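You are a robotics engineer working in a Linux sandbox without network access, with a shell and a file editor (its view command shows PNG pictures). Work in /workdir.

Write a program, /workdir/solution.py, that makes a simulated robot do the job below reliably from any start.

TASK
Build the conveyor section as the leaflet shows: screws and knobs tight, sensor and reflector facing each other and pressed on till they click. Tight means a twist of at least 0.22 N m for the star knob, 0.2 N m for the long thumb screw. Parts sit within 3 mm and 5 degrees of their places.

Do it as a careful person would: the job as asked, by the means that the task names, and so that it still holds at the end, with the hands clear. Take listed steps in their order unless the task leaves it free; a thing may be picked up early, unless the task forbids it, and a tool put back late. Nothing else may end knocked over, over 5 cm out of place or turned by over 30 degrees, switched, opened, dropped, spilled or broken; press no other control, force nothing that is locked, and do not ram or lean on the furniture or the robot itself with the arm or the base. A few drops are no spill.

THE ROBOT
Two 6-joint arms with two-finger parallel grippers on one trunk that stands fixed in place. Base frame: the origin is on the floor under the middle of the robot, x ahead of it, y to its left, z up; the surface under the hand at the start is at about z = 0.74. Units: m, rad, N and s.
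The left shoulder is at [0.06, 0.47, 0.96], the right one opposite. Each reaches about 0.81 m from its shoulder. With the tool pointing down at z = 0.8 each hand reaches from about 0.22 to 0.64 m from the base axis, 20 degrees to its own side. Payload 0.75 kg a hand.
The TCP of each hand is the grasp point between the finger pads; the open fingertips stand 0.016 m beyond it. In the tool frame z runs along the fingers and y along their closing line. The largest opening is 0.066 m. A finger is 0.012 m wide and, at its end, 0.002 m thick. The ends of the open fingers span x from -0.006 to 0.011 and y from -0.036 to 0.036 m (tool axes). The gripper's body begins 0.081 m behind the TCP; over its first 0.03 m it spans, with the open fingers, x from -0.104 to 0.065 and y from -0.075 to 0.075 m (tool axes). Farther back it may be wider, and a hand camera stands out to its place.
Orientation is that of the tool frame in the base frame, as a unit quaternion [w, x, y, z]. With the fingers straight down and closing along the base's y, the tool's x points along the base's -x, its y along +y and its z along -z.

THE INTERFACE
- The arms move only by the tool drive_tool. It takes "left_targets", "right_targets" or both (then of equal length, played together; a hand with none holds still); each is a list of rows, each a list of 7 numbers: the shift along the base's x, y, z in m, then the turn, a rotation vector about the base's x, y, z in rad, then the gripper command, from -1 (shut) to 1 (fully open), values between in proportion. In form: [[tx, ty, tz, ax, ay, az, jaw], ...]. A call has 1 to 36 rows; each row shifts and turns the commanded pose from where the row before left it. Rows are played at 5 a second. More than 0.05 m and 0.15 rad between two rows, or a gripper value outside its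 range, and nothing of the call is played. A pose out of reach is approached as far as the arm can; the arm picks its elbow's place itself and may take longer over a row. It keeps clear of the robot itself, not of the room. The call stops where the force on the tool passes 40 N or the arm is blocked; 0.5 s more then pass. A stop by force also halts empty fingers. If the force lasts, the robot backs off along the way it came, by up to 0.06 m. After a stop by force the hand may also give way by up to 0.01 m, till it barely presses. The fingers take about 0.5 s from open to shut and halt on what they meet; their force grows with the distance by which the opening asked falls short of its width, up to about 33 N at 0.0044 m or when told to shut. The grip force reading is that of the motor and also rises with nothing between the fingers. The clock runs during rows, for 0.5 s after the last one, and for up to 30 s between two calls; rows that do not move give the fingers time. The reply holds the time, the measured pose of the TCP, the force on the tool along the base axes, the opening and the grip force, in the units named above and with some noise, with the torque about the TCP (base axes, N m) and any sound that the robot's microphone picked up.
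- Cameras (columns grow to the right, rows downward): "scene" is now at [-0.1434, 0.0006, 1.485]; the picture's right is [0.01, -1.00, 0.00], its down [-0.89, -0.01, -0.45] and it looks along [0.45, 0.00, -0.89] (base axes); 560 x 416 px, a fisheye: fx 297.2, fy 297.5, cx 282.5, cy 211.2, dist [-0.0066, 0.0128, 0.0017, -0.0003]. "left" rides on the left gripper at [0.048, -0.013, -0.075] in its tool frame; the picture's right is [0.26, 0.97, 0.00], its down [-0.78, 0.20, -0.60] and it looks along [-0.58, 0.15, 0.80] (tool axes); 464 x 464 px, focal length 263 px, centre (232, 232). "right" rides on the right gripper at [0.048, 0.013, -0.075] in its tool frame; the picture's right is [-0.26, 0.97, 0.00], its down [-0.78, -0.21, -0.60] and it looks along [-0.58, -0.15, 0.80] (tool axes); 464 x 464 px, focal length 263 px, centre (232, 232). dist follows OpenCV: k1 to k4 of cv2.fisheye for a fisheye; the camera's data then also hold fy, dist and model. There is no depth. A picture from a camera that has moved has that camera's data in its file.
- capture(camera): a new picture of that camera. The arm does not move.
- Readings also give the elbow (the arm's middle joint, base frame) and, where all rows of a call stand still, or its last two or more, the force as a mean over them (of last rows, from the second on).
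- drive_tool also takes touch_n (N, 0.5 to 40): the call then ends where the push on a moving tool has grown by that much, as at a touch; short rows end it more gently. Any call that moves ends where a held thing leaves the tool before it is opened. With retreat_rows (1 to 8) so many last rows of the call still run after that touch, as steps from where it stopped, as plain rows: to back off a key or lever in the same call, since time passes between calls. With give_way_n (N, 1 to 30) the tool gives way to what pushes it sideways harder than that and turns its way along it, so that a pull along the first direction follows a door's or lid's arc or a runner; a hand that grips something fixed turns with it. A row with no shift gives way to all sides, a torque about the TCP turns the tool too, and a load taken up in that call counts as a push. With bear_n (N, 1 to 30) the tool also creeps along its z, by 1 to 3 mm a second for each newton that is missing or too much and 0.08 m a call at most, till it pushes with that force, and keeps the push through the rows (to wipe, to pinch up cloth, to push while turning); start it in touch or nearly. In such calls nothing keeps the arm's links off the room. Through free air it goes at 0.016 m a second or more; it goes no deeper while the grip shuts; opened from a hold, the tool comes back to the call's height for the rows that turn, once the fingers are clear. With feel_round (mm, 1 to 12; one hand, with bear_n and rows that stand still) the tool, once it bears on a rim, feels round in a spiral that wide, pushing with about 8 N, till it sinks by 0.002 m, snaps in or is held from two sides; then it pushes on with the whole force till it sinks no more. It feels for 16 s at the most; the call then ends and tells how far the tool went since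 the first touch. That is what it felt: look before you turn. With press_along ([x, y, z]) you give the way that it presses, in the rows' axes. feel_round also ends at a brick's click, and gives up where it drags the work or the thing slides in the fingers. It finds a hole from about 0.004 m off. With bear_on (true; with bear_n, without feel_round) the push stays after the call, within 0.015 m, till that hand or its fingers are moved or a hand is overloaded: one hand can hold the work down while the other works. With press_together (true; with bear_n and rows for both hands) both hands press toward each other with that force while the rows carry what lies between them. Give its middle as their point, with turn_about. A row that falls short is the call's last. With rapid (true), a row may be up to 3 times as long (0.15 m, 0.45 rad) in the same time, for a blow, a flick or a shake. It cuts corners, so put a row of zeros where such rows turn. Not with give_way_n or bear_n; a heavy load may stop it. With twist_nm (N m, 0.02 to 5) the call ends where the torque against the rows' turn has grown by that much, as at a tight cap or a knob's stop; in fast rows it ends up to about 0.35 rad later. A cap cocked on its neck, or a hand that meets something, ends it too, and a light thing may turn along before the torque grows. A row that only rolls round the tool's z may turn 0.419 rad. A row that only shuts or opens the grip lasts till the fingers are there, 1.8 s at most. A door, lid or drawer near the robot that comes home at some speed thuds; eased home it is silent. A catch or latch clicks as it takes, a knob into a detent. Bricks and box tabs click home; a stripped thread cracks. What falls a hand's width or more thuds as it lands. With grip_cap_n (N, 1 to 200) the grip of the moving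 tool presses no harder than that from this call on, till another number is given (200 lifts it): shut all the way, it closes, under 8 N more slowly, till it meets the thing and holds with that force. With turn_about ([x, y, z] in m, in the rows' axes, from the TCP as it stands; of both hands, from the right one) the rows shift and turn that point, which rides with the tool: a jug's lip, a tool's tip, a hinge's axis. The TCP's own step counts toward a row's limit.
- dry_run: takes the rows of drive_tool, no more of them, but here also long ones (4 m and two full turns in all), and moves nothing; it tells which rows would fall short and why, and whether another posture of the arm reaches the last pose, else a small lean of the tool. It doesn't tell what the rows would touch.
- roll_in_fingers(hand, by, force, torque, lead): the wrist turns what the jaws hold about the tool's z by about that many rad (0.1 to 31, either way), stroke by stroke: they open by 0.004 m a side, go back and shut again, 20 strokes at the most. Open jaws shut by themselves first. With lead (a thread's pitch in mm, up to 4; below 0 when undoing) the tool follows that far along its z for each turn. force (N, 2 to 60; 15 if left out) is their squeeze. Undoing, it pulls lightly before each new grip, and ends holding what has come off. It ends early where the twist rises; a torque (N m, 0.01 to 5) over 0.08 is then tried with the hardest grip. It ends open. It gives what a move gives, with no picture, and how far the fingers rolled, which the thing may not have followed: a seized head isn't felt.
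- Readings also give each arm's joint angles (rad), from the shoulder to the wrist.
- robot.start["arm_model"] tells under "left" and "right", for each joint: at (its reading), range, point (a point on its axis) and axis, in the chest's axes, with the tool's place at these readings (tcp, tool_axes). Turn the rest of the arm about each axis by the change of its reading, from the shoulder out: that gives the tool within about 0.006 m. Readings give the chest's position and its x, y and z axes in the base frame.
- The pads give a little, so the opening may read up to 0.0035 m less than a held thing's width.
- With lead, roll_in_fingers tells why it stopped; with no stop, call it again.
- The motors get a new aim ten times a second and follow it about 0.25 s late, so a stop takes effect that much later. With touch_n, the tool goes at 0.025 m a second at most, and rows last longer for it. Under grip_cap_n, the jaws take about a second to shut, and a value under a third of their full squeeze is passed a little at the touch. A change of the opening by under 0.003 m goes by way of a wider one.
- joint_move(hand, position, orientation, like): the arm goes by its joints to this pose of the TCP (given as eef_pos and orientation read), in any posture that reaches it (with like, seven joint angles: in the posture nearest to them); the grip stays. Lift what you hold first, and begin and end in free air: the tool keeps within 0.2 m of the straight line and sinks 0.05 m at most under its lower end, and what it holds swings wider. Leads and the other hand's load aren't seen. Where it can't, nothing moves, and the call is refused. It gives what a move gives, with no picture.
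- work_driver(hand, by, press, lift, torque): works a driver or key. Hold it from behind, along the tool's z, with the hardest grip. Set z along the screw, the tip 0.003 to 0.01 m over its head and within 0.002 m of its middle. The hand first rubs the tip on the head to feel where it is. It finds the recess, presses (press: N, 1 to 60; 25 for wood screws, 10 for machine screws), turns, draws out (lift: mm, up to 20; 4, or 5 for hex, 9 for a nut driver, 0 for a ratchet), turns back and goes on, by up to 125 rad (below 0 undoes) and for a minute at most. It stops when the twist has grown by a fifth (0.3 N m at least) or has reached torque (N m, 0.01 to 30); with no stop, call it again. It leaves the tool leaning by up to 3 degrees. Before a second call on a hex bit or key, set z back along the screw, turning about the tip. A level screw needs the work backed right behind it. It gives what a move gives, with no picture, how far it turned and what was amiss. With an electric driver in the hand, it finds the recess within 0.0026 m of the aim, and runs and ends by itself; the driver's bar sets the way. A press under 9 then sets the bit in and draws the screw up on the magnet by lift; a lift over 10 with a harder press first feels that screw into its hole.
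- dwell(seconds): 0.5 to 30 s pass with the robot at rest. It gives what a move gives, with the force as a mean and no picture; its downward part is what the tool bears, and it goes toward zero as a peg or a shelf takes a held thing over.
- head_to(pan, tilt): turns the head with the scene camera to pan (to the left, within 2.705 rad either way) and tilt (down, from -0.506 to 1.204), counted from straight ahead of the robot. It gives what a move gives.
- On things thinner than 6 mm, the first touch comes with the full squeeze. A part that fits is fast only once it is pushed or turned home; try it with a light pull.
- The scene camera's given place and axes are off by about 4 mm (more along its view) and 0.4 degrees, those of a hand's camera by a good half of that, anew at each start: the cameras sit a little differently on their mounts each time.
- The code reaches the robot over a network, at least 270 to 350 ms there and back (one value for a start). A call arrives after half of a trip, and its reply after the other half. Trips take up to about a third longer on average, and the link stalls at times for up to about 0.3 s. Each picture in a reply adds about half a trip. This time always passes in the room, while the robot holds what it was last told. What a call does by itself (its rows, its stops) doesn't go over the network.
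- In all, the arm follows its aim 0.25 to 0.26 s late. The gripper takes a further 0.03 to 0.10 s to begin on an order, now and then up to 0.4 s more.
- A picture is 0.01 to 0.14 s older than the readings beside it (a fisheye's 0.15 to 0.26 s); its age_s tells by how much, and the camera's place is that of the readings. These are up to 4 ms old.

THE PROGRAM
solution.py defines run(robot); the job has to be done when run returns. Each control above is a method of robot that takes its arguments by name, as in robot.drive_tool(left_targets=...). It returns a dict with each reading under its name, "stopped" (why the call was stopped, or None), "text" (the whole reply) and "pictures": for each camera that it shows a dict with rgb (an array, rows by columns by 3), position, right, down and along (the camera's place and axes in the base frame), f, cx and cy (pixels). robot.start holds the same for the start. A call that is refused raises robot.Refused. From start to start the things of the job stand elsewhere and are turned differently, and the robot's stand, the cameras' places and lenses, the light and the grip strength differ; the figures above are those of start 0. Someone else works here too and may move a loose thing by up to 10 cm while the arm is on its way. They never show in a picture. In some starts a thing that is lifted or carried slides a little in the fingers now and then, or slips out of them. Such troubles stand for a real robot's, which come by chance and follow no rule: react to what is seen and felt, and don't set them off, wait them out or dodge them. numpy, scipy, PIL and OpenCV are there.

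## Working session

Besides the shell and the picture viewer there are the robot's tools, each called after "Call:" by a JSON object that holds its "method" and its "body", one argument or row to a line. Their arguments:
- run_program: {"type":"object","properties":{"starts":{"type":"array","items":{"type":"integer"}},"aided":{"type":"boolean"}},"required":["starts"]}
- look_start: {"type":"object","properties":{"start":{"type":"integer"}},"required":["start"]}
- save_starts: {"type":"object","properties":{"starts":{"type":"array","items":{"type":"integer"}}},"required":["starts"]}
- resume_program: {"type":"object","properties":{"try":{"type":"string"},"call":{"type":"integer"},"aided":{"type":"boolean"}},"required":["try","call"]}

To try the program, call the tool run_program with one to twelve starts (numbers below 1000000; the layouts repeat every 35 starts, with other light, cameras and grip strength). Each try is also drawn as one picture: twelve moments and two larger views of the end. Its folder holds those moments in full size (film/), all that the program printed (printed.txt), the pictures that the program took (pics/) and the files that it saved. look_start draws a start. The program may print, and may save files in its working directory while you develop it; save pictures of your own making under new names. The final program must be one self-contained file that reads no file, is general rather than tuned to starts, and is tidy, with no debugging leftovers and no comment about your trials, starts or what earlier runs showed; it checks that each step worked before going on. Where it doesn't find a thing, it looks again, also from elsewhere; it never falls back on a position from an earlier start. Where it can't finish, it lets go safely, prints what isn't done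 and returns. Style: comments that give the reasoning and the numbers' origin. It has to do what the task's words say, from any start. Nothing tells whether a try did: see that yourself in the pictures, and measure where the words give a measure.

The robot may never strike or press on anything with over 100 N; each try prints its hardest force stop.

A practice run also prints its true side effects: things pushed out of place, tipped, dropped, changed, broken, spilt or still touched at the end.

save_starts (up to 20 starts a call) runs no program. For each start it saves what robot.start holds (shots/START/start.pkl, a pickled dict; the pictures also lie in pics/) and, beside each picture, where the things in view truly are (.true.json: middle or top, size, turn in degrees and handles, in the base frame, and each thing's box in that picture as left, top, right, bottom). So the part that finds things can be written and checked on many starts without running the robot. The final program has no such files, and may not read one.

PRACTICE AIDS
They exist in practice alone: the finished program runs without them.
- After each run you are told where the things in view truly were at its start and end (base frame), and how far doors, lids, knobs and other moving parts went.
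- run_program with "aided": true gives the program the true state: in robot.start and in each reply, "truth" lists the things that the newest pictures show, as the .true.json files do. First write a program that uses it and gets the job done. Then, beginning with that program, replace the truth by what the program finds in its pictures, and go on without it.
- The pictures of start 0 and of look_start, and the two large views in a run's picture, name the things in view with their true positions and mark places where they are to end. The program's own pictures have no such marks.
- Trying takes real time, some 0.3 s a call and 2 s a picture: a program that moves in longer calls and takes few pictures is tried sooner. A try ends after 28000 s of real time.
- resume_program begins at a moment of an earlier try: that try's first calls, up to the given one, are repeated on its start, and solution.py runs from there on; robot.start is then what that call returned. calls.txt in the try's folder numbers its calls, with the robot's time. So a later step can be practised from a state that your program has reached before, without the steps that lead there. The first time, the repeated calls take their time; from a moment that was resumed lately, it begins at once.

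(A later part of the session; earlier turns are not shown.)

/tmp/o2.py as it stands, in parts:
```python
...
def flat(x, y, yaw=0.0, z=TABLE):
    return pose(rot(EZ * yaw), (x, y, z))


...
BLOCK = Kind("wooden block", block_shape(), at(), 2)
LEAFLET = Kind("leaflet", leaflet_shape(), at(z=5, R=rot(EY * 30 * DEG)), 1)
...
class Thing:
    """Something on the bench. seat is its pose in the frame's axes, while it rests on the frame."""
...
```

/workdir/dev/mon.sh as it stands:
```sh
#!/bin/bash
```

```bash
cd /workdir; cat src/p8*.py
```

```text
# ---------------------------------------------------------------- the job

# seat: the part's pose on the frame, as in the leaflet. entry: how far above it the part first meets its hole's rim.
Place = namedtuple("Place", "name kind seat entry")
PITCH = 1.25 * MM  # both threads are M8
STROKE = 2.85  # the wrist turns from minus to plus this angle
UPRIGHT_REACH = 0.582
STIFFNESS = 80  # of the joints, in N m per rad
RAIL_TOP = WALL_TOP + 22


def leaflet_places(far):
    """All places in the leaflet's order. far is the sign of the frame's y on the side away from the robot."""
    across = rot(EZ * 90 * DEG)
    sides = ((far, "far"), (-far, "near"))
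    places = [Place(f"roller {k + 1}", ROLLER, at(x, 0, AXLE_Z, across), 0.0143) for k, x in enumerate(SLOTS[::far])]
    places += [Place("end stop", STOP, at(HOLE_X, 0, PLATE_TOP), 0)]
    places += [Place(f"{name} thumb screw", SCREW, at(HOLE_X, m * HOLE_Y, PLATE_TOP), 0.008) for m, name in sides]
    places += [Place(f"{name} rail", RAIL, at(STUD, m * WALL_Y, WALL_TOP), 0.034) for m, name in sides]
    places += [Place(f"{name} star knob", KNOB, at(STUD, m * WALL_Y, STUD_TOP - 1.5), 0.0015) for m, name in sides]
    eyes = {-1: Place("light sensor", SENSOR, at(SENSOR_PIN, -WALL_Y, RAIL_TOP, across), 0.012),
            1: Place("reflector", REFLECTOR, at(SENSOR_PIN, WALL_Y, RAIL_TOP, across.T), 0.012)}
    return places + [eyes[m] for m, _ in sides]


def dragged(F, site, step):
    """The frame's poses while a point of it is drawn by step over the table. It turns about its centre of
    friction, 20 mm toward the end plate, like a body whose feet are 0.15 m from there (fitted to trial pulls)."""
    poses = [F]
    for _ in range(5):
        centre = carry(F, (0.02, 0, 0))
        n = np.cross(EZ, carry(F, site) - centre)
        slide = step / 5 - n * (n @ step / 5) / (0.15 ** 2 + n @ n)
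        F = shifted(swivelled(F, centre, EZ * (n @ slide) / 0.15 ** 2), slide)
        poses.append(F)
    return poses


def drag_force(poses, grasp):
    """The frame begins to slide at 15 to 19 N."""
    return 15 * unit((poses[-1] @ grasp - poses[0] @ grasp)[:3, 3])


class Job(Hands):
    def __init__(self, robot):
        super().__init__(Rig(robot))
        self.places, self.fitted, self.tight = [], {}, set()  # fitted and tight go by the places' names
        self.stalls = dict.fromkeys(SIGN, 0)  # how often each arm has failed to move the frame

    # -- step 1: the frame

    def awkwardness(self, F, owners):
        """What a pose of the frame costs in handovers, and how far the screws and knobs are beyond an upright hand."""
        points = carry(F, [place.seat[:3, 3] for place in self.places])[:, :2]
        reach = np.array([np.linalg.norm(points - arm.shoulder[:2], axis=1) for arm in self.arms])
        own = reach[owners, np.arange(len(points))]
        turned = np.array([place.kind in (SCREW, KNOB) for place in self.places])
        limits = np.array([UPRIGHT_REACH if place.kind is KNOB else 0.68 for place in self.places])
        return ramp(own - limits, -0.03, 0).sum(), reach.min(0)[turned].max() - UPRIGHT_REACH

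    def plan_pull(self):
        """The pull that brings the screws and studs within reach of an upright hand with the least ado:
        (arm, grasp, the frame's poses on the way, the loose parts that have to go first)."""
        F = self.rig.frame
        loose = [t for t in self.things if t.seat is None]
        fixed = GRID[self.blocked() | cells_under((t.shape, t.T) for t in loose if not t.kind.grasps)][::3]
        fixed = fixed[(np.abs(fixed - F[:2, 3]) < (0.4, 0.45)).all(1)]
        fixed = fixed[(np.abs((fixed - F[:2, 3]) @ F[:2, :2]) > FRAME.bounds[1][:2] + 0.008).any(1)]
        skins = [(t, carry(t.T, t.shape.skin)[:, :2]) for t in loose if t.kind.grasps]

        def touches(poses, points, margin):
            return any((np.abs((points - T[:2, 3]) @ T[:2, :2]) < FRAME.bounds[1][:2] + margin).all(1).any() for T in poses)

        owners = self.owners()
        wall = -WALL_Y * np.sign(F[0, 1])
        options = []
        for u, dx, dy in product((-123, -73, -23, 27, 77, 108), np.arange(-0.24, 0.03, 0.01), np.arange(-0.18, 0.181, 0.012)):
            site = np.array([u, wall, 35]) * MM  # the pads are below the slots
            poses = dragged(F, site, np.array([dx, dy, 0]))
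            handovers, beyond = self.awkwardness(poses[-1], owners)
            askew = abs(wrap(2 * heading(poses[-1]) + math.pi)) / 2
            options.append((handovers + 200 * max(beyond + 0.012, 0) + 10 * (beyond > -0.005) + 8 * math.hypot(dx, dy) + 6 * askew, site, poses))
        best = (np.inf,)
        for cost, site, poses in sorted(options, key=lambda o: o[0]):
            if cost > best[0]:
                break
            if touches(poses[1:], fixed, 0.007):
                continue
            in_way = [t for t, points in skins if touches(poses[1:], points, 0.008) or touches(poses[-1:], points, 0.015)]
            cost += sum(1.5 + 4 * (t.kind is ROLLER) for t in in_way) + 1.5 * touches(poses[-1:], fixed, 0.018)
            for arm, yaw, lean in product(self.arms, (0, 180), range(-42, 43, 7)) if cost < best[0] else ():
                R = rot(EZ * yaw * DEG) @ DOWN @ rot(EY * lean * DEG)
                grasp = pose(R, site - R @ PAD)
                strains = [strain(arm, raised(T @ grasp, up)) for T in (F, poses[-1]) for up in (0, 0.04)]
                if None in strains:
                    continue
                J = forward(arm.shoulder, inverse(arm.shoulder, F @ grasp))[1][:3]
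                lead = norm(J @ J.T @ drag_force(poses, grasp)) / STIFFNESS  # at 60 mm the arm counts as blocked
                total = cost + 0.5 * max(strains) + 25 * lead + 200 * max(lead - 0.04, 0) + 3 * self.stalls[arm.side]
                solids = [(t.shape, t.T) for t in self.things if t not in in_way] + [(FRAME, F)]
                if total < best[0] and hand_clearance(F @ grasp, 0.04, solids) > 0.002:
                    best = (total, arm, grasp, poses, in_way)
                    say("   lead %.0f" % (lead / MM), arm.side, "%.1f" % total)
        if len(best) == 1 or self.awkwardness(best[3][-1], owners)[1] > self.awkwardness(F, owners)[1] - 0.003:
            raise Trouble("there is no room to bring the frame within reach")
        say("pull", "%.1f" % best[0], best[1].side, best[2][:3, 3], F[:2, 3], "to", best[3][-1][:2, 3], "%.0f" % (heading(best[3][-1]) / DEG), self.awkwardness(best[3][-1], owners), [t.name for t in best[4]])
        return best[1:]

    def owners(self):
        """For each place, the index of the arm on whose side its part lies. Rails can go to either side."""
        owners = []
        for place in self.places:
            ys = [t.centre[1] for t in self.things if t.kind is place.kind]
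            owners.append(int(np.mean(ys) < 0) if ys and place.kind is not RAIL else 0)
        return owners

    def pull(self, arm, grasp, poses):
        self.use(arm)
        arm.set_jaws(0.04)
        self.go(arm, raised(poses[0] @ grasp, 0.045))
        seen = self.sight_frame(self.look(arm))
        if seen is None:
            raise Trouble("the frame is no longer where it was")
        arm.settle(raised(seen @ grasp, 0.045), 0.002)
        stopped = arm.move(seen @ grasp, 0.06)
        if stopped or abs(arm.grip(0) - 0.021) > 0.005:
            raise Trouble("the fingers did not get hold of the frame's wall")
        arm.grip_width = arm.width()
        # The soft joints have to be aimed ahead to bring up the force, and further if the frame still falls short.
        force = drag_force(poses, grasp)
        stops = [inverse(arm.shoulder, T @ grasp) for T in poses]
        aims = stops[:1] + [q + force @ forward(arm.shoulder, q)[1][:3] / STIFFNESS for q in stops]
        for _ in range(2):
            path = [a + (b - a) * s for a, b in zip(aims, aims[1:]) for s in np.arange(1, 5) / 4]
            stopped = arm.follow(path + path[-1:], free=False)
            short = gap(poses[-1] @ grasp, arm.tool())[:3] @ unit(force)
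            say("  pulled", stopped, mmdeg(gap(arm.tool(), poses[-1] @ grasp)), arm.reading("wrist_force"))
            self.stalls[arm.side] += bool(stopped)
            if stopped or short < 0.008:
                break
            aims = [aims[-1], inverse(arm.shoulder, shifted(forward(arm.shoulder, aims[-1])[0], short * unit(force)))]
        reached = min(poses, key=lambda T: norm(gap(arm.tool(), T @ grasp)[:3]))
        self.rig.frame_moved(0.009, 0.05, shifted(reached, gap(arm.tool(), reached @ grasp)[:3] * (1, 1, 0)))
        self.let_go(arm, 0.05 * EZ)
        self.check_frame()
        say("  frame", self.rig.frame[:2, 3], "%.1f" % (heading(self.rig.frame) / DEG), self.awkwardness(self.rig.frame, self.owners()))

    def bring_frame_near(self):
        """Screws and knobs can only be turned by an upright hand, which does not reach as far as the frame stands."""
        for _ in range(5):
            if self.awkwardness(self.rig.frame, self.owners())[1] < 0:
                return
            arm, grasp, poses, in_way = self.plan_pull()
            for thing in sorted(in_way, key=lambda t: t.centre[0]):
                self.inspect(thing)
                goal = poses[-1] @ next(p.seat for p in self.places if p.kind is thing.kind)
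                shoulder = self.nearest_arm(goal[:3, 3]).shoulder[:2]
                places = [(cost + 3 * abs(np.clip(norm(T[:2, 3] - shoulder), 0.3, 0.48) - norm(T[:2, 3] - shoulder))
                           + 0.3 * norm(T[:2, 3] - thing.centre[:2]), T) for cost, T in self.free_places(thing, swept(poses, 0.02))]
                nearby = [(cost + norm(T[:2, 3] - thing.centre[:2]), T) for cost, T in places]
                if not (self.shift(thing, places) or self.shift(thing, nearby)):
                    raise Trouble(f"no place was found to put the {thing.name} out of the way")
            self.pull(arm, grasp, poses)
        raise Trouble("the frame could not be brought within reach")

    # -- steps 2 to 7: what all parts have in common

    def align(self, arm, seat, rise):
        """Holds the part over its seat, seeing both in one picture. Gives the tool's pose for the part when seated."""
        goal, checked = None, False
        for _ in range(4):
            if goal is None:
                self.go(arm, raised(self.rig.frame @ seat @ inv(arm.held), rise + 0.004))
            seen = self.sight_frame(self.see_held(arm))
            if seen is None and not checked:
                self.rig.frame_moved(0.006, 0.02)
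                self.go(arm, viewpoint(arm, self.rig.frame[:3, 3], 0.3))
                if self.sight_frame(self.see_held(arm)) is None:
                    raise Trouble("the frame is no longer where it was")
                goal, checked = None, True
                continue
            seen = self.rig.frame if seen is None else seen
            last, goal = goal, seen @ seat @ inv(arm.held)
            say("  align", mmdeg(gap(seen @ seat, arm.tool() @ arm.held)), "lean %.0f" % (angle_between(goal[:3, 2], -EZ) / DEG))
            arm.settle(raised(goal, rise + 0.002 * (last is None)), 0.7 * MM, 2)
            if last is not None and norm(gap(goal, last)[:3]) < 1.2 * MM:
                break
        if goal is None:
            raise Trouble("the frame could not be made out")
        return goal

    def landings(self, arm, goal, entry, count, exact=False):
        """Sets the held part down on its rim again and again, and yields the tool's offset from the goal each time.
        The joints stick, so it lands a millimetre or so off its aim and cannot be slid. The readings tell where it
        landed, and the next aim is the likeliest spot that is left. With exact, stray landings are not yielded."""
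        steps = np.arange(-4, 4.1, 0.25) * MM
        spots = np.stack(np.meshgrid(steps, steps), -1).reshape(-1, 2)
        odds, bias = np.exp(-0.5 * (spots ** 2).sum(1) / (1.2 * MM) ** 2), np.zeros(2)
        for k in range(count):
            aim = spots[np.argmax(odds)]
            target = shifted(goal, np.r_[aim + bias, entry])
            stopped = arm.follow([inverse(arm.shoulder, raised(target, z * MM)) for z in (4, 4, 2, 0, -2.5, -5)], free=False)
            if stopped or not arm.holds():
                raise Trouble(f"the {arm.thing.name} could not be set down ({stopped or 'it slipped'})")
            error = gap(arm.tool(), goal)[:3]
            say("   peck", k, aim / MM, mmdeg(gap(arm.tool(), goal)))
            bias += 0.4 * (aim - error[:2])
            if not exact or norm(aim - error[:2]) < (0.6 + 0.06 * k) * MM:
                yield error
                odds *= 1 - 0.85 * np.exp(-0.5 * ((spots - error[:2]) ** 2).sum(1) / (0.7 * MM) ** 2)

    def insert(self, arm, seat, entry):
        """Gets the held part into its holes and down on its seat. Gives the tool's pose there."""
        for _ in range(3):
            goal = self.align(arm, seat, entry + 0.003)
            for error in self.landings(arm, goal, entry, 10):
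                if error[2] < entry - 0.003:
                    goal = shifted(goal, error * (1, 1, 0))
                    arm.move(raised(goal, -0.003), 0.03, free=False)
                    say("  down", mmdeg(gap(arm.tool(), goal)), arm.reading("wrist_force"))
                    if gap(arm.tool(), goal)[2] < 0.003 and arm.holds():
                        return goal
                    break
            arm.move(raised(goal, entry + 0.006), 0.04, free=False)
            arm.reset_aim()
            self.rig.frame_moved(0.0015, 0.005)
        raise Trouble(f"the {arm.thing.name} would not go into its place")

    def see_seated(self, arm, thing, seat, views=(0, 0.2)):
        """Measures a released part against the frame in one picture; gives its pose on the frame."""
        thing.seat = seat
        self.rig.frame_moved(0.001, 0.003)
        for distance in views:
            view = self.look_at(thing.kind, self.rig.frame @ seat, distance, arm) if distance else self.look(arm)
            seen = self.sight_frame(view)
            thing.T = (self.rig.frame if seen is None else seen) @ seat
            found = max((fit(view, thing.shape, T, spread((2.5, 2.5, 1), (0.5, 0.5, 4) if thing.kind is STOP else (2, 2, 4)))
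                         for T in spins(thing.T, EZ, range(0, 72, 9) if thing.kind is KNOB else [0])), key=lambda f: f.score)
            self.rig.note("seated " + thing.name, view, found, thing)
            if found.score > 0.5 * arm.keenness:
                return seat @ inv(thing.T) @ found.T
        self.lose(thing)

    def fit_part(self, place):
        goal = self.rig.frame @ place.seat
        spare = sorted(self.spare_parts(place.kind), key=lambda t: norm(t.centre - goal[:3, 3]))[:2]
        # A roller for a slot that its hand cannot reach is passed on by way of a nearer slot.
        earlier = [self.fitted[p.name] for p in self.places[:self.places.index(place)] if p.kind is place.kind is ROLLER]
        relays = earlier * (self.nearest_arm(spare[0].centre) is not self.nearest_arm(goal[:3, 3]))
        thing = next((t for t in spare + relays if self.plan(self.station(t), self.station(t, goal), place.kind is KNOB, 5)), spare[0])
        self.fitted = {name: t for name, t in self.fitted.items() if t is not thing}
        arm = self.fetch(thing, place.seat, upright=place.kind is KNOB)
        seat = inv(self.rig.frame) @ self.best_goal(arm, self.rig.frame @ place.seat)
        {STOP: self.lay_stop, SCREW: self.stand_screw, KNOB: self.start_knob,
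         SENSOR: self.press_on, REFLECTOR: self.press_on}.get(place.kind, self.drop_in)(arm, thing, seat, place.entry)
        self.fitted[place.name] = thing

    def spare_parts(self, kind):
        return [t for t in self.things if t.kind is kind and t not in self.fitted.values()]

    # -- and what is their own

    def drop_in(self, arm, thing, seat, entry):
        """Rollers and rails."""
        self.insert(arm, seat, entry)
        self.let_go(arm)
        self.see_seated(arm, thing, seat)

    def lay_stop(self, arm, thing, seat, entry):
        """Nothing guides the stop, and the screws need its holes over the threads."""
        goal = self.align(arm, seat, 0.004)
        next(self.landings(arm, goal, entry, 14, exact=True), None)
        self.let_go(arm)
        thing.seat = self.see_seated(arm, thing, seat, (0.18, 0.24))
        off = max(norm((carry(thing.seat, hole) - carry(seat, hole))[:2]) for hole in np.outer((-1, 1), EY) * HOLE_Y * MM)
        say("  stop off %.1f" % (off / MM))
        thing.seat = flat(*thing.seat[:2, 3], heading(thing.seat), seat[2, 3])
        if off > 2.5 * MM:
            raise Trouble(f"the end stop came to lie {off / MM:.1f} mm off its holes")

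    def stand_screw(self, arm, thing, seat, entry):
        """The screw stands in the stop's hole until it is gripped anew from above."""
        hole = carry(self.fitted["end stop"].seat, (0, seat[1, 3], 0))
        seat = pose(seat[:3, :3], (hole + seat[:3, 3]) / 2)
        self.insert(arm, seat, entry)
        self.let_go(arm, -0.035 * arm.tool()[:3, 2])
        self.see_seated(arm, thing, seat)

    def start_knob(self, arm, thing, seat, entry):
        """The knob would fall off the stud, so it is held until a light pull shows that the thread has caught."""
        seat = min(spins(seat, EZ, range(0, 360, 4)),
                   key=lambda S: abs(inverse(arm.shoulder, self.rig.frame @ S @ inv(arm.held))[5] + STROKE - 0.1))
        for _ in range(2):
            goal = self.align(arm, seat, entry + 0.004)
            for error in self.landings(arm, goal, entry, 8, exact=True):
                stopped = arm.roll(STROKE, twist_nm=0.3)
                arm.reset_aim()
                low = arm.tool()
                arm.follow([inverse(arm.shoulder, raised(low, z * MM)) for z in (3, 6, 6)], free=False)
                say("   knob", stopped, mmdeg(gap(low, goal))[:3], "pull", mmdeg(gap(arm.tool(), low))[:3], arm.reading("wrist_force"), self.rig.heard.strip())
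                caught = gap(arm.tool(), low)[2] < 2.5 * MM
                arm.reset_aim()
                if caught:
                    arm.grip(arm.grip_width + SPARE)
                    arm.thing, thing.seat = None, raised(seat, -PITCH)
                    return
                arm.roll(inverse(arm.shoulder, goal)[5])
        raise Trouble("the star knob's thread would not catch")

    def press_on(self, arm, thing, seat, entry):
        """The sensor and the reflector. They are never pulled at, since a light pull takes them off again."""
        self.rig.heard = ""
        goal = self.insert(arm, seat, entry)
        for depth in (6, 10, 15):
            if "snap" not in self.rig.heard:
                arm.follow([inverse(arm.shoulder, raised(goal, -depth * MM))] * 2, free=False)
        if "snap" not in self.rig.heard:
            raise Trouble(f"the {thing.name} did not click")
        self.let_go(arm)
        turn = gap(self.see_seated(arm, thing, seat), seat)[5]
        say("  eye", self.rig.heard.split(), "%.1f" % (turn / DEG))
        if "pop" in self.rig.heard.rpartition("snap")[2] or abs(turn) > 4 * DEG:
            raise Trouble(f"the {thing.name} is not fast and square on its pin")

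    def tighten(self, place):
        """Turns a screw or knob stroke by stroke until the twist is well over what the task asks."""
        thing = self.fitted[place.name]
        height, width, travel = (0.064, 0.025, 0.008) if thing.kind is SCREW else (0.0195, 0.035, 0.0085)
        axis = self.rig.frame @ thing.seat
        arm = self.nearest_arm(axis[:3, 3])
        self.use(arm)

        def upright(z, turn):
            T = pose(rot(EZ * (arm.azimuth(axis[:3, 3]) - turn)) @ DOWN, np.r_[axis[:2, 3], z + height + PAD[2]])
            return T

        z, lowest = axis[2, 3], (self.rig.frame @ place.seat)[2, 3] - travel
        if norm(gap(arm.tool(), upright(z, 0))[:3]) > 0.01:
            arm.set_jaws(width + SPARE)
            self.go(arm, raised(upright(z, -STROKE), 0.03))
            axis = self.rig.frame @ self.see_seated(arm, thing, thing.seat)
            arm.settle(raised(upright(z, -STROKE), 0.03), 1.2 * MM, 2)
            arm.move(upright(z, -STROKE), 0.06)
        stops = 0
        for stroke in range(14):
            arm.grip(width + SPARE)
            arm.roll(-STROKE)
            arm.reset_aim()
            arm.settle(upright(z, -STROKE), 1.2 * MM, 2)
            reading, start, idle = arm.grip(0), arm.joints()[5], arm.twist()
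            if abs(reading + 0.0015 - width) > 0.005:
                raise Trouble(f"the grip on the {thing.name} closed to {reading / MM:.0f} mm")
            arm.follow([inverse(arm.shoulder, raised(arm.tool(), -0.002))], free=False)
            stopped = arm.roll(start + 0.6, 0.05, twist_nm=0.35) if stops else arm.roll(STROKE, twist_nm=0.3)
            turned = arm.joints()[5] - start
            z = max(z - PITCH * turned / (2 * math.pi), lowest)
            thing.seat[2, 3] = z - TABLE
            say("%6.1f stroke" % self.rig.last["t"], stroke, "w %.1f" % (reading / MM), "turned %.2f" % turned, idle, "%.2f" % arm.twist(), mmdeg(gap(arm.tool(), upright(z, 0)))[:3], arm.reading("wrist_force"), stopped and stopped[:40], self.rig.heard.strip())
            stops = stops + 1 if stopped else 0
            arm.reset_aim()
            if stops == 2:
                break
        arm.grip_width = width
        self.let_go(arm)
        if stops < 2:
            raise Trouble(f"the {thing.name} turns without getting tight")
        self.see_seated(arm, thing, thing.seat)
        self.tight.add(place.name)

    # -- the order of things

    def prepare(self):
        for arm in self.arms:
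            arm.reset_aim()
            self.park(arm)
        self.find_frame()
        from_head = self.rig.frame
        for arm in self.arms:
            self.calibrate(arm)
        self.head_fix = self.rig.frame @ inv(from_head)
        for thing in self.things:
            thing.T = self.head_fix @ thing.T
        self.places = leaflet_places(int(np.sign(self.rig.frame[0, 1])))
        self.seek(list(STOCK))

    def find_again(self, kinds):
        self.seek(kinds)
        if any(self.missing(kind) for kind in kinds):
            raise Trouble("it was not found")

    def next_step(self):
        """The first thing in the leaflet's order that is not done: (its name, a method, its arguments), or None.
        Both screws are stood in their holes before either is tightened, while the stop can still shift."""
        if not self.places:
            return "finding the parts", self.prepare, ()
        if lost := [kind for kind in STOCK if self.missing(kind) and kind is not BLOCK]:
            return f"looking for the {lost[0].name}", self.find_again, (lost,)
        self.fitted = {name: t for name, t in self.fitted.items() if t in self.things and t.seat is not None}
        for place in self.places:
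            for earlier in self.places[:self.places.index(place)]:
                waits = earlier.kind is place.kind is SCREW and place.name not in self.fitted
                if earlier.kind in (SCREW, KNOB) and earlier.name not in self.tight and not waits:
                    return f"tightening the {earlier.name}", self.tighten, (earlier,)
            if place.name not in self.fitted:
                if self.awkwardness(self.rig.frame, self.owners())[1] > 0.001:
                    return "bringing the frame near", self.bring_frame_near, ()
                return f"fitting the {place.name}", self.fit_part, (place,)
        return None

    def work(self):
        failures = {}
        while step := self.next_step():
            name, method, arguments = step
            checkpoint(self, name)
            try:
                method(*arguments)
            except Trouble as trouble:
                print(f"While {name}: {trouble}.")
                say("TROUBLE", name, trouble)
                failures[name] = failures.get(name, 0) + 1
                for _ in range(3):
                    try:
                        self.recover()
                        if "frame" in str(trouble) and self.places:
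                            self.check_frame()
                        break
                    except Trouble as further:
                        print(f"Then: {further}.")
                        say("TROUBLE then", further)
                if failures[name] == 4 or any(arm.thing for arm in self.arms):
                    break
        self.use(None)
        left = [p.name for p in self.places if p.name not in self.fitted or p.kind in (SCREW, KNOB) and p.name not in self.tight]
        print("The conveyor section is built." if self.places and not left else f"Not done: {', '.join(left) or 'anything'}.")


def run(robot):
    robot = Counted(robot)
    Job(robot).work()
```

```bash
cd /workdir; cat dev/dbg.py dev/off.py dev/o2.py dev/norollers.py dev/ed.py dev/mont.py dev/rep.py
```

```text
# ======== development only
import pickle, os, time
np.set_printoptions(precision=2, suppress=True, linewidth=170)
LOGF=open('log.txt','w') if os.getcwd()!='/workdir' else None
def say(*a):
    s=' '.join(str(x) for x in a)
    if LOGF: LOGF.write(s+'\n'); LOGF.flush()
    else: print(s)
def mmdeg(d): return np.round(np.r_[d[:3]*1000,np.degrees(d[3:])],1)
def draw(view,items,sc=2,blind=True):
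    im=cv2.resize(np.ascontiguousarray(view.rgb[...,::-1]),None,fx=sc,fy=sc,interpolation=cv2.INTER_CUBIC)
    if blind:
        cs,_=cv2.findContours(cv2.resize(view.blind,None,fx=sc,fy=sc,interpolation=cv2.INTER_NEAREST),cv2.RETR_LIST,cv2.CHAIN_APPROX_SIMPLE); cv2.drawContours(im,cs,-1,(255,0,255),1)
    for (shape,T),col in zip(items,[(0,0,255),(0,255,0),(255,128,0),(0,255,255)]*9):
        for p in view.pixels(view.edges(shape,T)[0]): cv2.circle(im,tuple(np.round((p+0.5)*sc-0.5).astype(int).tolist()),1,col,-1)
    return im
def truth(rd,name): return [t for t in rd['truth'] if t['name']==name]
def keep(view,**kw):
    d=dict(rgb=view.rgb,T=view.T.copy(),focal=view.focal,centre=view.centre,fisheye=view.fisheye,blind=view.blind.copy(),**{k:getattr(view,k) for k in ('told_joints','side','width','tool') if hasattr(view,k)}); d.update(kw); return d
def unkeep(d):
    T=d['T']; v=View(dict(rgb=d['rgb'],f=d['focal'][0],fy=d['focal'][1],cx=d['centre'][0]+.5,cy=d['centre'][1]+.5,dist=d['fisheye'],right=T[:3,0],down=T[:3,1],along=T[:3,2],position=T[:3,3]))
    v.blind=d['blind'].copy()
    for k in ('told_joints','side','width','tool'):
        if k in d: setattr(v,k,d[k])
    return v
SAVE=[]; NPIC=[0]
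def note(self,what,view,found,thing):
    ref=self.frame if thing is None else thing.T; shape=FRAME if thing is None else thing.shape; NPIC[0]+=1
    say('%6.1f'%self.last['t'],'p%d'%NPIC[0],what,getattr(view,'side','scene'),'score %.2f n %d'%(found.score,found.count),None if found.T is None else mmdeg(gap(found.T,ref)))
    if LOGF:
        os.makedirs('v',exist_ok=True)
        cv2.imwrite('v/%03d.jpg'%NPIC[0],draw(view,[(shape,ref if found.T is None else found.T)]),[1,88])
        pickle.dump(keep(view,what=what,found=found.T,ref=ref,rgb=cv2.imencode('.png',view.rgb)[1],blind=cv2.imencode('.png',view.blind)[1],screens=[(SHAPES.index(s),T) for s,T in view.screens]),open('v/%03d.pkl'%NPIC[0],'wb'))
Rig.note=note
KINDS=[v for v in list(globals().values()) if isinstance(v,Kind)]; SHAPES=[FRAME]+[k.shape for k in KINDS]
def loadv(f):
    d=pickle.load(open(f,'rb')); d['rgb']=cv2.imdecode(d['rgb'],-1); d['blind']=cv2.imdecode(d['blind'],-1); v=unkeep(d); v.screens=[(SHAPES[i],T) for i,T in d['screens']]; return v,d
class Counted:
    def __init__(s,robot,n=0): s.r=robot; s.n=n; s.start=robot.start; s.Refused=robot.Refused
    def __getattr__(s,name):
        def f(**kw):
            s.n+=1
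            o=getattr(s.r,name)(**kw)
            if name!='capture':
                with open('replies.txt','a') as g: g.write('#%d %s %s\n%s\n'%(s.n,name,{k:(v if 'targets' not in k else len(v)) for k,v in kw.items()},o['text']))
            return o
        return f
class Pk(pickle.Pickler):
    def persistent_id(s,o):
        if isinstance(o,Counted): return ('robot',0)
        if isinstance(o,Kind): return ('kind',o.name)
        if isinstance(o,Shape) and any(o is x for x in SHAPES): return ('shape',[k.name for k in KINDS if k.shape is o][0] if o is not FRAME else 'frame')
        if isinstance(o,type) and o.__name__ in globals() and globals()[o.__name__] is o and o.__module__ not in('builtins',) and 'scipy' not in o.__module__ and 'functools' not in o.__module__: return ('class',o.__name__)
def checkpoint(job,tag=''):
    n=job.rig.robot.n
    with open('ck%d.pkl'%n,'wb') as f: Pk(f).dump(job)
    say('== checkpoint',n,tag,'t=%.0f'%job.rig.last['t'])
def restore(path,robot):
    class Up(pickle.Unpickler):
        def persistent_load(s,p):
            K={k.name:k for k in KINDS}
            return robot if p[0]=='robot' else K[p[1]] if p[0]=='kind' else globals()[p[1]] if p[0]=='class' else FRAME if p[1]=='frame' else K[p[1]].shape
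    return Up(open(path,'rb')).load()
NAMES={'short steel roller':ROLLER,'guide rail':RAIL,'end stop':STOP,'long thumb screw':SCREW,'star knob':KNOB,'light sensor':SENSOR,'reflector':REFLECTOR}
def truth_things(tr):
    out=[]
    for t in tr:
        if t['name'] in NAMES:
            k=NAMES[t['name']]; T=k.lying(*t['centre'][:2],t['yaw']*DEG)
            if k is ROLLER: T[2,3]=t['centre'][2]
            out.append(Thing(k,T))
    return out
import sys,json
exec(open('dev/s1.py').read().split("def top")[0])
class FakeRobot:
    Refused=KeyError; start={}
def offline(S):
    v,tr=shot(S); job=Job(FakeRobot()); fr=[t for t in tr if t['name']=='conveyor frame'][0]
    F=flat(*fr['centre'][:2],fr['yaw']*DEG); job.rig.spells=[dict(pose=F)]
    job.things=truth_things(tr); o=Overview(v)
    cells=GRID[o.bare]; x0=np.percentile(cells[:,0],0.1); y0,y1=np.percentile(cells[:,1],[0.1,99.9])
    bench=(GRID[...,0]>x0+.004)&(GRID[...,1]>y0+.004)&(GRID[...,1]<y1-.004); job.top=bench
    job.blocked=lambda: ~bench
    job.things+=[Thing(LEAFLET,flat(F[0,3]+0.15,(y0+y1)/2+0.02,0)@LEAFLET.rest),Thing(BLOCK,BLOCK.lying(F[0,3]-0.05,F[1,3]-0.38,0))]
    job.places=leaflet_places(int(np.sign(F[0,1])))
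    return job,(x0,y0,y1)
def picture(job,label=''):
    im=np.zeros((*GRID.shape[:2],3),np.uint8); im[job.top]=(90,70,20)
    for (s,T),c in zip(job.solids(),[(150,150,150)]+[{RAIL:(255,255,255),ROLLER:(200,200,120),STOP:(0,220,220),BLOCK:(60,120,180),SENSOR:(255,0,0),REFLECTOR:(0,100,255),LEAFLET:(120,120,160),KNOB:(0,0,0),SCREW:(0,0,200)}[t.kind] for t in job.things]): im[cells_under([(s,T)])]=c
    for a in job.arms: im[np.abs(np.linalg.norm(GRID-a.shoulder[:2],axis=2)-0.582)<0.002]=(0,160,0)
    im=im[::-1,::-1][40:].copy(); cv2.putText(im,label,(3,14),0,0.5,(0,255,255),1); return im
if __name__=='__main__' and sys.argv[1]=='bench':
    for S in range(35):
        job,b=offline(S); print(S,np.round(b,3),job.rig.frame[:2,3],len(job.things))
exec(open('dev/off.py').read().split("if __name__")[0])
import time
OUT=[]
def say(*a):
    if a[0] in('shift','plan','pull','TROUBLE') or str(a[0]).startswith('   lead'): OUT.append(a)
def checkpoint(*a): pass
for S in map(int,sys.argv[1:]):
    job,b=offline(S); OUT.clear()
    if S in (11,17,25,12,14,28):
        F=job.rig.frame; bench=(GRID[...,0]>max(F[0,3]-0.29,0.24))&(np.abs(GRID[...,1]-F[1,3])<0.62); job.top=bench; job.blocked=lambda bench=bench: ~bench
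    blk=job.things[-1]
    if any(clearance(carry(t.T,t.shape.skin)+0.02*EZ,[(blk.shape,raised(blk.T,.02))])<0.008 for t in job.things[:-2]): job.things.pop()
    a=picture(job,'%d'%S); t0=time.time(); N=[0]
    def pick(thing,plan): plan.arm.thing=thing; plan.arm.held=inv(plan.grasp.tool); plan.arm.grip_width=plan.grasp.width; thing.seat=None; N[0]+=1; job.busy=plan.arm
    def set_down(arm,tool,goal,on_frame): arm.thing.T=goal; arm.thing.seat=inv(job.rig.frame)@goal if on_frame else None; arm.thing=None
    def pull(arm,grasp,poses): job.rig.spells[-1]['pose']=poses[-1]
    def put(arm,thing,seat,entry): thing.seat=seat.copy(); thing.T=job.rig.frame@seat; arm.thing=None
    job.pick=pick; job.set_down=set_down; job.pull=pull; job.inspect=lambda *a:None; job.drop_in=job.lay_stop=job.stand_screw=job.start_knob=job.press_on=put
    job.tighten=lambda p: job.tight.add(p.name); job.use=lambda a:None
    def rec(): raise SystemError
    job.recover=rec
    import io,contextlib
    try:
        with contextlib.redirect_stdout(io.StringIO()): job.work()
    except SystemError: pass
    lead=[o for o in OUT if str(o[0]).startswith('   lead')]
    print(S,'carries',N[0],'t %.0f'%(time.time()-t0),lead[-1][0].strip() if lead else '',lead[-1][1] if lead else '','| shifts:',' '.join(o[1].split()[-1]+('*' if float(o[5])>4 else '') for o in OUT if o[0]=='shift'),'| hard:',' '.join('%s %s/%s'%(o[1].split()[-1],o[3],o[4]) for o in OUT if o[0]=='plan' and float(o[3])>3.5),[str(o[1:]) for o in OUT if o[0]=='TROUBLE'] or '',flush=True)
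    cv2.imwrite('/tmp/lay%02d.png'%S,np.hstack([a,picture(job)]))
_lp=leaflet_places
def leaflet_places(far): return [p for p in _lp(far) if p.kind is not ROLLER]
def sub(f,a,b,n=1):
    f='/workdir/src/'+f; s=open(f).read(); assert s.count(a)>=1,(f,a); open(f,'w').write(s.replace(a,b) if n==0 else s.replace(a,b,n))
def between(f,a,b,new):
    f='/workdir/src/'+f; s=open(f).read(); i=s.index(a); j=s.index(b,i+1) if b else len(s); open(f,'w').write(s[:i]+new+s[j:])
import sys,cv2,numpy as np,os
# usage: mont.py cols scale rot files...
cols=int(sys.argv[1]); sc=float(sys.argv[2]); rot=int(sys.argv[3]); fs=sys.argv[4:]
ims=[]
for f in fs:
    im=cv2.imread(f)
    if rot: im=im[::-1,::-1].copy()
    im=cv2.resize(im,None,fx=sc,fy=sc,interpolation=cv2.INTER_CUBIC if sc>1 else cv2.INTER_AREA)
    cv2.putText(im,os.path.basename(f)[:-4],(3,14),0,0.5,(0,255,255),1)
    ims.append(im)
H=max(i.shape[0] for i in ims); W=max(i.shape[1] for i in ims)
ims=[cv2.copyMakeBorder(i,0,H-i.shape[0],0,W-i.shape[1],0) for i in ims]
while len(ims)%cols: ims.append(np.zeros_like(ims[0]))
cv2.imwrite('/workdir/dev/m.png',np.vstack([np.hstack(ims[i:i+cols]) for i in range(0,len(ims),cols)]))
import sys,re
# usage: rep.py file first last side
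txt=open(sys.argv[1]).read().split('\n#'); a,b=int(sys.argv[2]),int(sys.argv[3]); side=sys.argv[4]
for blk in txt:
    blk=blk.lstrip('#'); n=int(blk.split()[0])
    if a<=n<=b:
        L=blk.split('\n'); d={l.split(':')[0]:l.split(':',1)[1].strip() for l in L[1:] if ':' in l}
        head=re.sub(r"'position.*","",L[0])[:70]
        print(head,'| t',d.get('t'),d.get(side+'_eef_pos'),'w',d.get(side+'_gripper_width'),'F',d.get(side+'_wrist_force'),'ff',d.get(side+'_finger_force'),d.get('heard',''),[l[:75] for l in L if l.startswith('stopped')] or '')
```

```bash
cd /workdir; python3 - <<'E'
import pickle,numpy as np
np.set_printoptions(precision=3,suppress=True,linewidth=170)
d={**pickle.load(open('dev/fixa.pkl','rb')),**pickle.load(open('dev/fixb.pkl','rb'))}
for S in sorted(d):
    ls,LT,bs,BT=d[S]; print(S,'%.2f'%ls,LT[:2,3],'%.0f'%np.degrees(np.arctan2(-LT[0,1],LT[1,1])),'%.2f'%bs,None if BT is None else BT[:2,3])
E
cat dev/s1.py | head -30; ls runs | tail -30
```

```text
0 0.61 [ 0.658 -0.021] -10 0.66 [ 0.45  -0.361]
1 0.46 [ 0.654 -0.102] -2 0.57 [ 0.448 -0.36 ]
2 0.53 [0.671 0.17 ] 8 0.74 [ 0.449 -0.207]
3 0.47 [0.677 0.054] -13 0.65 [ 0.458 -0.259]
4 0.53 [ 0.652 -0.002] 5 0.68 [ 0.403 -0.313]
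5 0.57 [ 0.697 -0.113] -6 0.66 [ 0.452 -0.455]
6 0.59 [0.685 0.077] 4 0.68 [ 0.451 -0.257]
7 0.51 [0.78  0.018] -15 0.66 [ 0.512 -0.315]
8 0.50 [0.701 0.076] -4 0.67 [ 0.509 -0.265]
9 0.57 [0.706 0.051] 7 0.66 [ 0.455 -0.32 ]
10 0.51 [0.71  0.028] 14 0.65 [ 0.504 -0.413]
11 0.55 [0.699 0.134] 7 0.66 [ 0.457 -0.261]
12 0.59 [0.755 0.146] 1 0.75 [ 0.508 -0.208]
13 0.52 [0.683 0.03 ] -2 0.66 [ 0.457 -0.313]
14 0.56 [0.667 0.122] -4 0.74 [ 0.454 -0.147]
15 0.55 [0.707 0.03 ] 6 0.64 [ 0.459 -0.251]
16 0.58 [ 0.705 -0.115] -9 0.65 [ 0.458 -0.462]
17 0.30 [0.459 0.118] 1 0.68 [ 0.455 -0.259]
18 0.61 [0.676 0.052] -3 0.72 [ 0.461 -0.248]
19 0.59 [ 0.679 -0.052] -7 0.68 [ 0.445 -0.353]
20 0.68 [ 0.728 -0.041] -5 0.65 [ 0.487 -0.402]
21 0.53 [0.716 0.091] 9 0.77 [ 0.455 -0.249]
22 0.42 [ 0.646 -0.026] -3 0.65 [ 0.403 -0.408]
23 0.54 [0.715 0.027] 6 0.71 [ 0.456 -0.26 ]
24 0.60 [0.721 0.093] -4 0.65 [ 0.46  -0.257]
25 0.55 [ 0.69  -0.052] -5 0.69 [ 0.461 -0.359]
26 0.62 [0.687 0.059] 10 0.69 [ 0.443 -0.265]
27 0.60 [0.718 0.175] -6 0.68 [ 0.442 -0.253]
28 0.54 [0.634 0.098] -4 0.70 [ 0.531 -0.156]
29 0.49 [ 0.724 -0.149] -1 0.73 [ 0.471 -0.301]
30 0.70 [0.693 0.029] 2 0.64 [ 0.45  -0.259]
31 0.46 [0.681 0.182] -2 0.71 [ 0.445 -0.198]
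32 0.51 [0.708 0.077] 11 0.78 [ 0.457 -0.146]
33 0.48 [0.69  0.058] 3 0.65 [ 0.458 -0.253]
34 0.52 [ 0.686 -0.039] -6 0.62 [ 0.454 -0.301]
import json,sys
def shot(S):
    st=pickle.load(open('shots/%d/start.pkl'%S,'rb')); v=View(st['pictures']['scene']); d=json.load(open('shots/%d/pics/000_scene.true.json'%S)); return v,[x for x in d.values() if isinstance(x,list)][0]
def top(v,cell=0.004):
    xs=np.arange(0.9,0.2,-cell); ys=np.arange(0.8,-0.8,-cell); P=np.stack([*np.meshgrid(xs,ys,indexing='ij'),np.full((len(xs),len(ys)),TABLE)],-1)
    return cv2.remap(v.rgb,v.pixels(P).astype(np.float32),None,cv2.INTER_LINEAR)
if __name__=='__main__':
    ims=[top(shot(S)[0])[...,::-1].copy() for S in map(int,sys.argv[1:])]
    for im,S in zip(ims,sys.argv[1:]): cv2.putText(im,S,(3,14),0,0.5,(0,255,255),1)
    cv2.imwrite('dev/m.png',np.vstack([np.hstack(ims[i:i+3]) for i in range(0,len(ims),3)]))
014_start0
015_start0
016_start0
017_start0
018_start0
019_start0
020_start0
021_start0
022_start0
023_start36
023_start37
023_start42
023_start43
023_start44
023_start55
023_start57
023_start59
023_start62
023_start66
024_start10
024_start5
025_start10
025_start2
025_start5
025_start8
026_start10
026_start9
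027_start3
027_start4
027_start9
```

```bash
cd /workdir; python3 - <<'E'
s=open('dev/off.py').read()
a=s.index("    job.things+=[Thing(LEAFLET"); b=s.index("    job.places=leaflet")
s=s[:a]+"""    ls,LT,bs,BT={**pickle.load(open('dev/fixa.pkl','rb')),**pickle.load(open('dev/fixb.pkl','rb'))}[S]
    if S==17: LT=flat(F[0,3]+0.17,F[1,3]-0.03,0)@LEAFLET.rest
    job.things+=[Thing(LEAFLET,LT),Thing(BLOCK,BT)]
"""+s[b:]
open('dev/off.py','w').write(s)
E
./mk.sh solution.py dev/norollers.py; python3 -c "import ast;ast.parse(open('solution.py').read())"; pkill -f mon.sh; cat src/p*.py dev/dbg.py dev/o2.py > /tmp/o2.py; (OMP_NUM_THREADS=1 nice -n 19 python3 /tmp/o2.py $(seq 0 34) > /tmp/o2all.log 2>&1 &)
```

```text
(no output)
```

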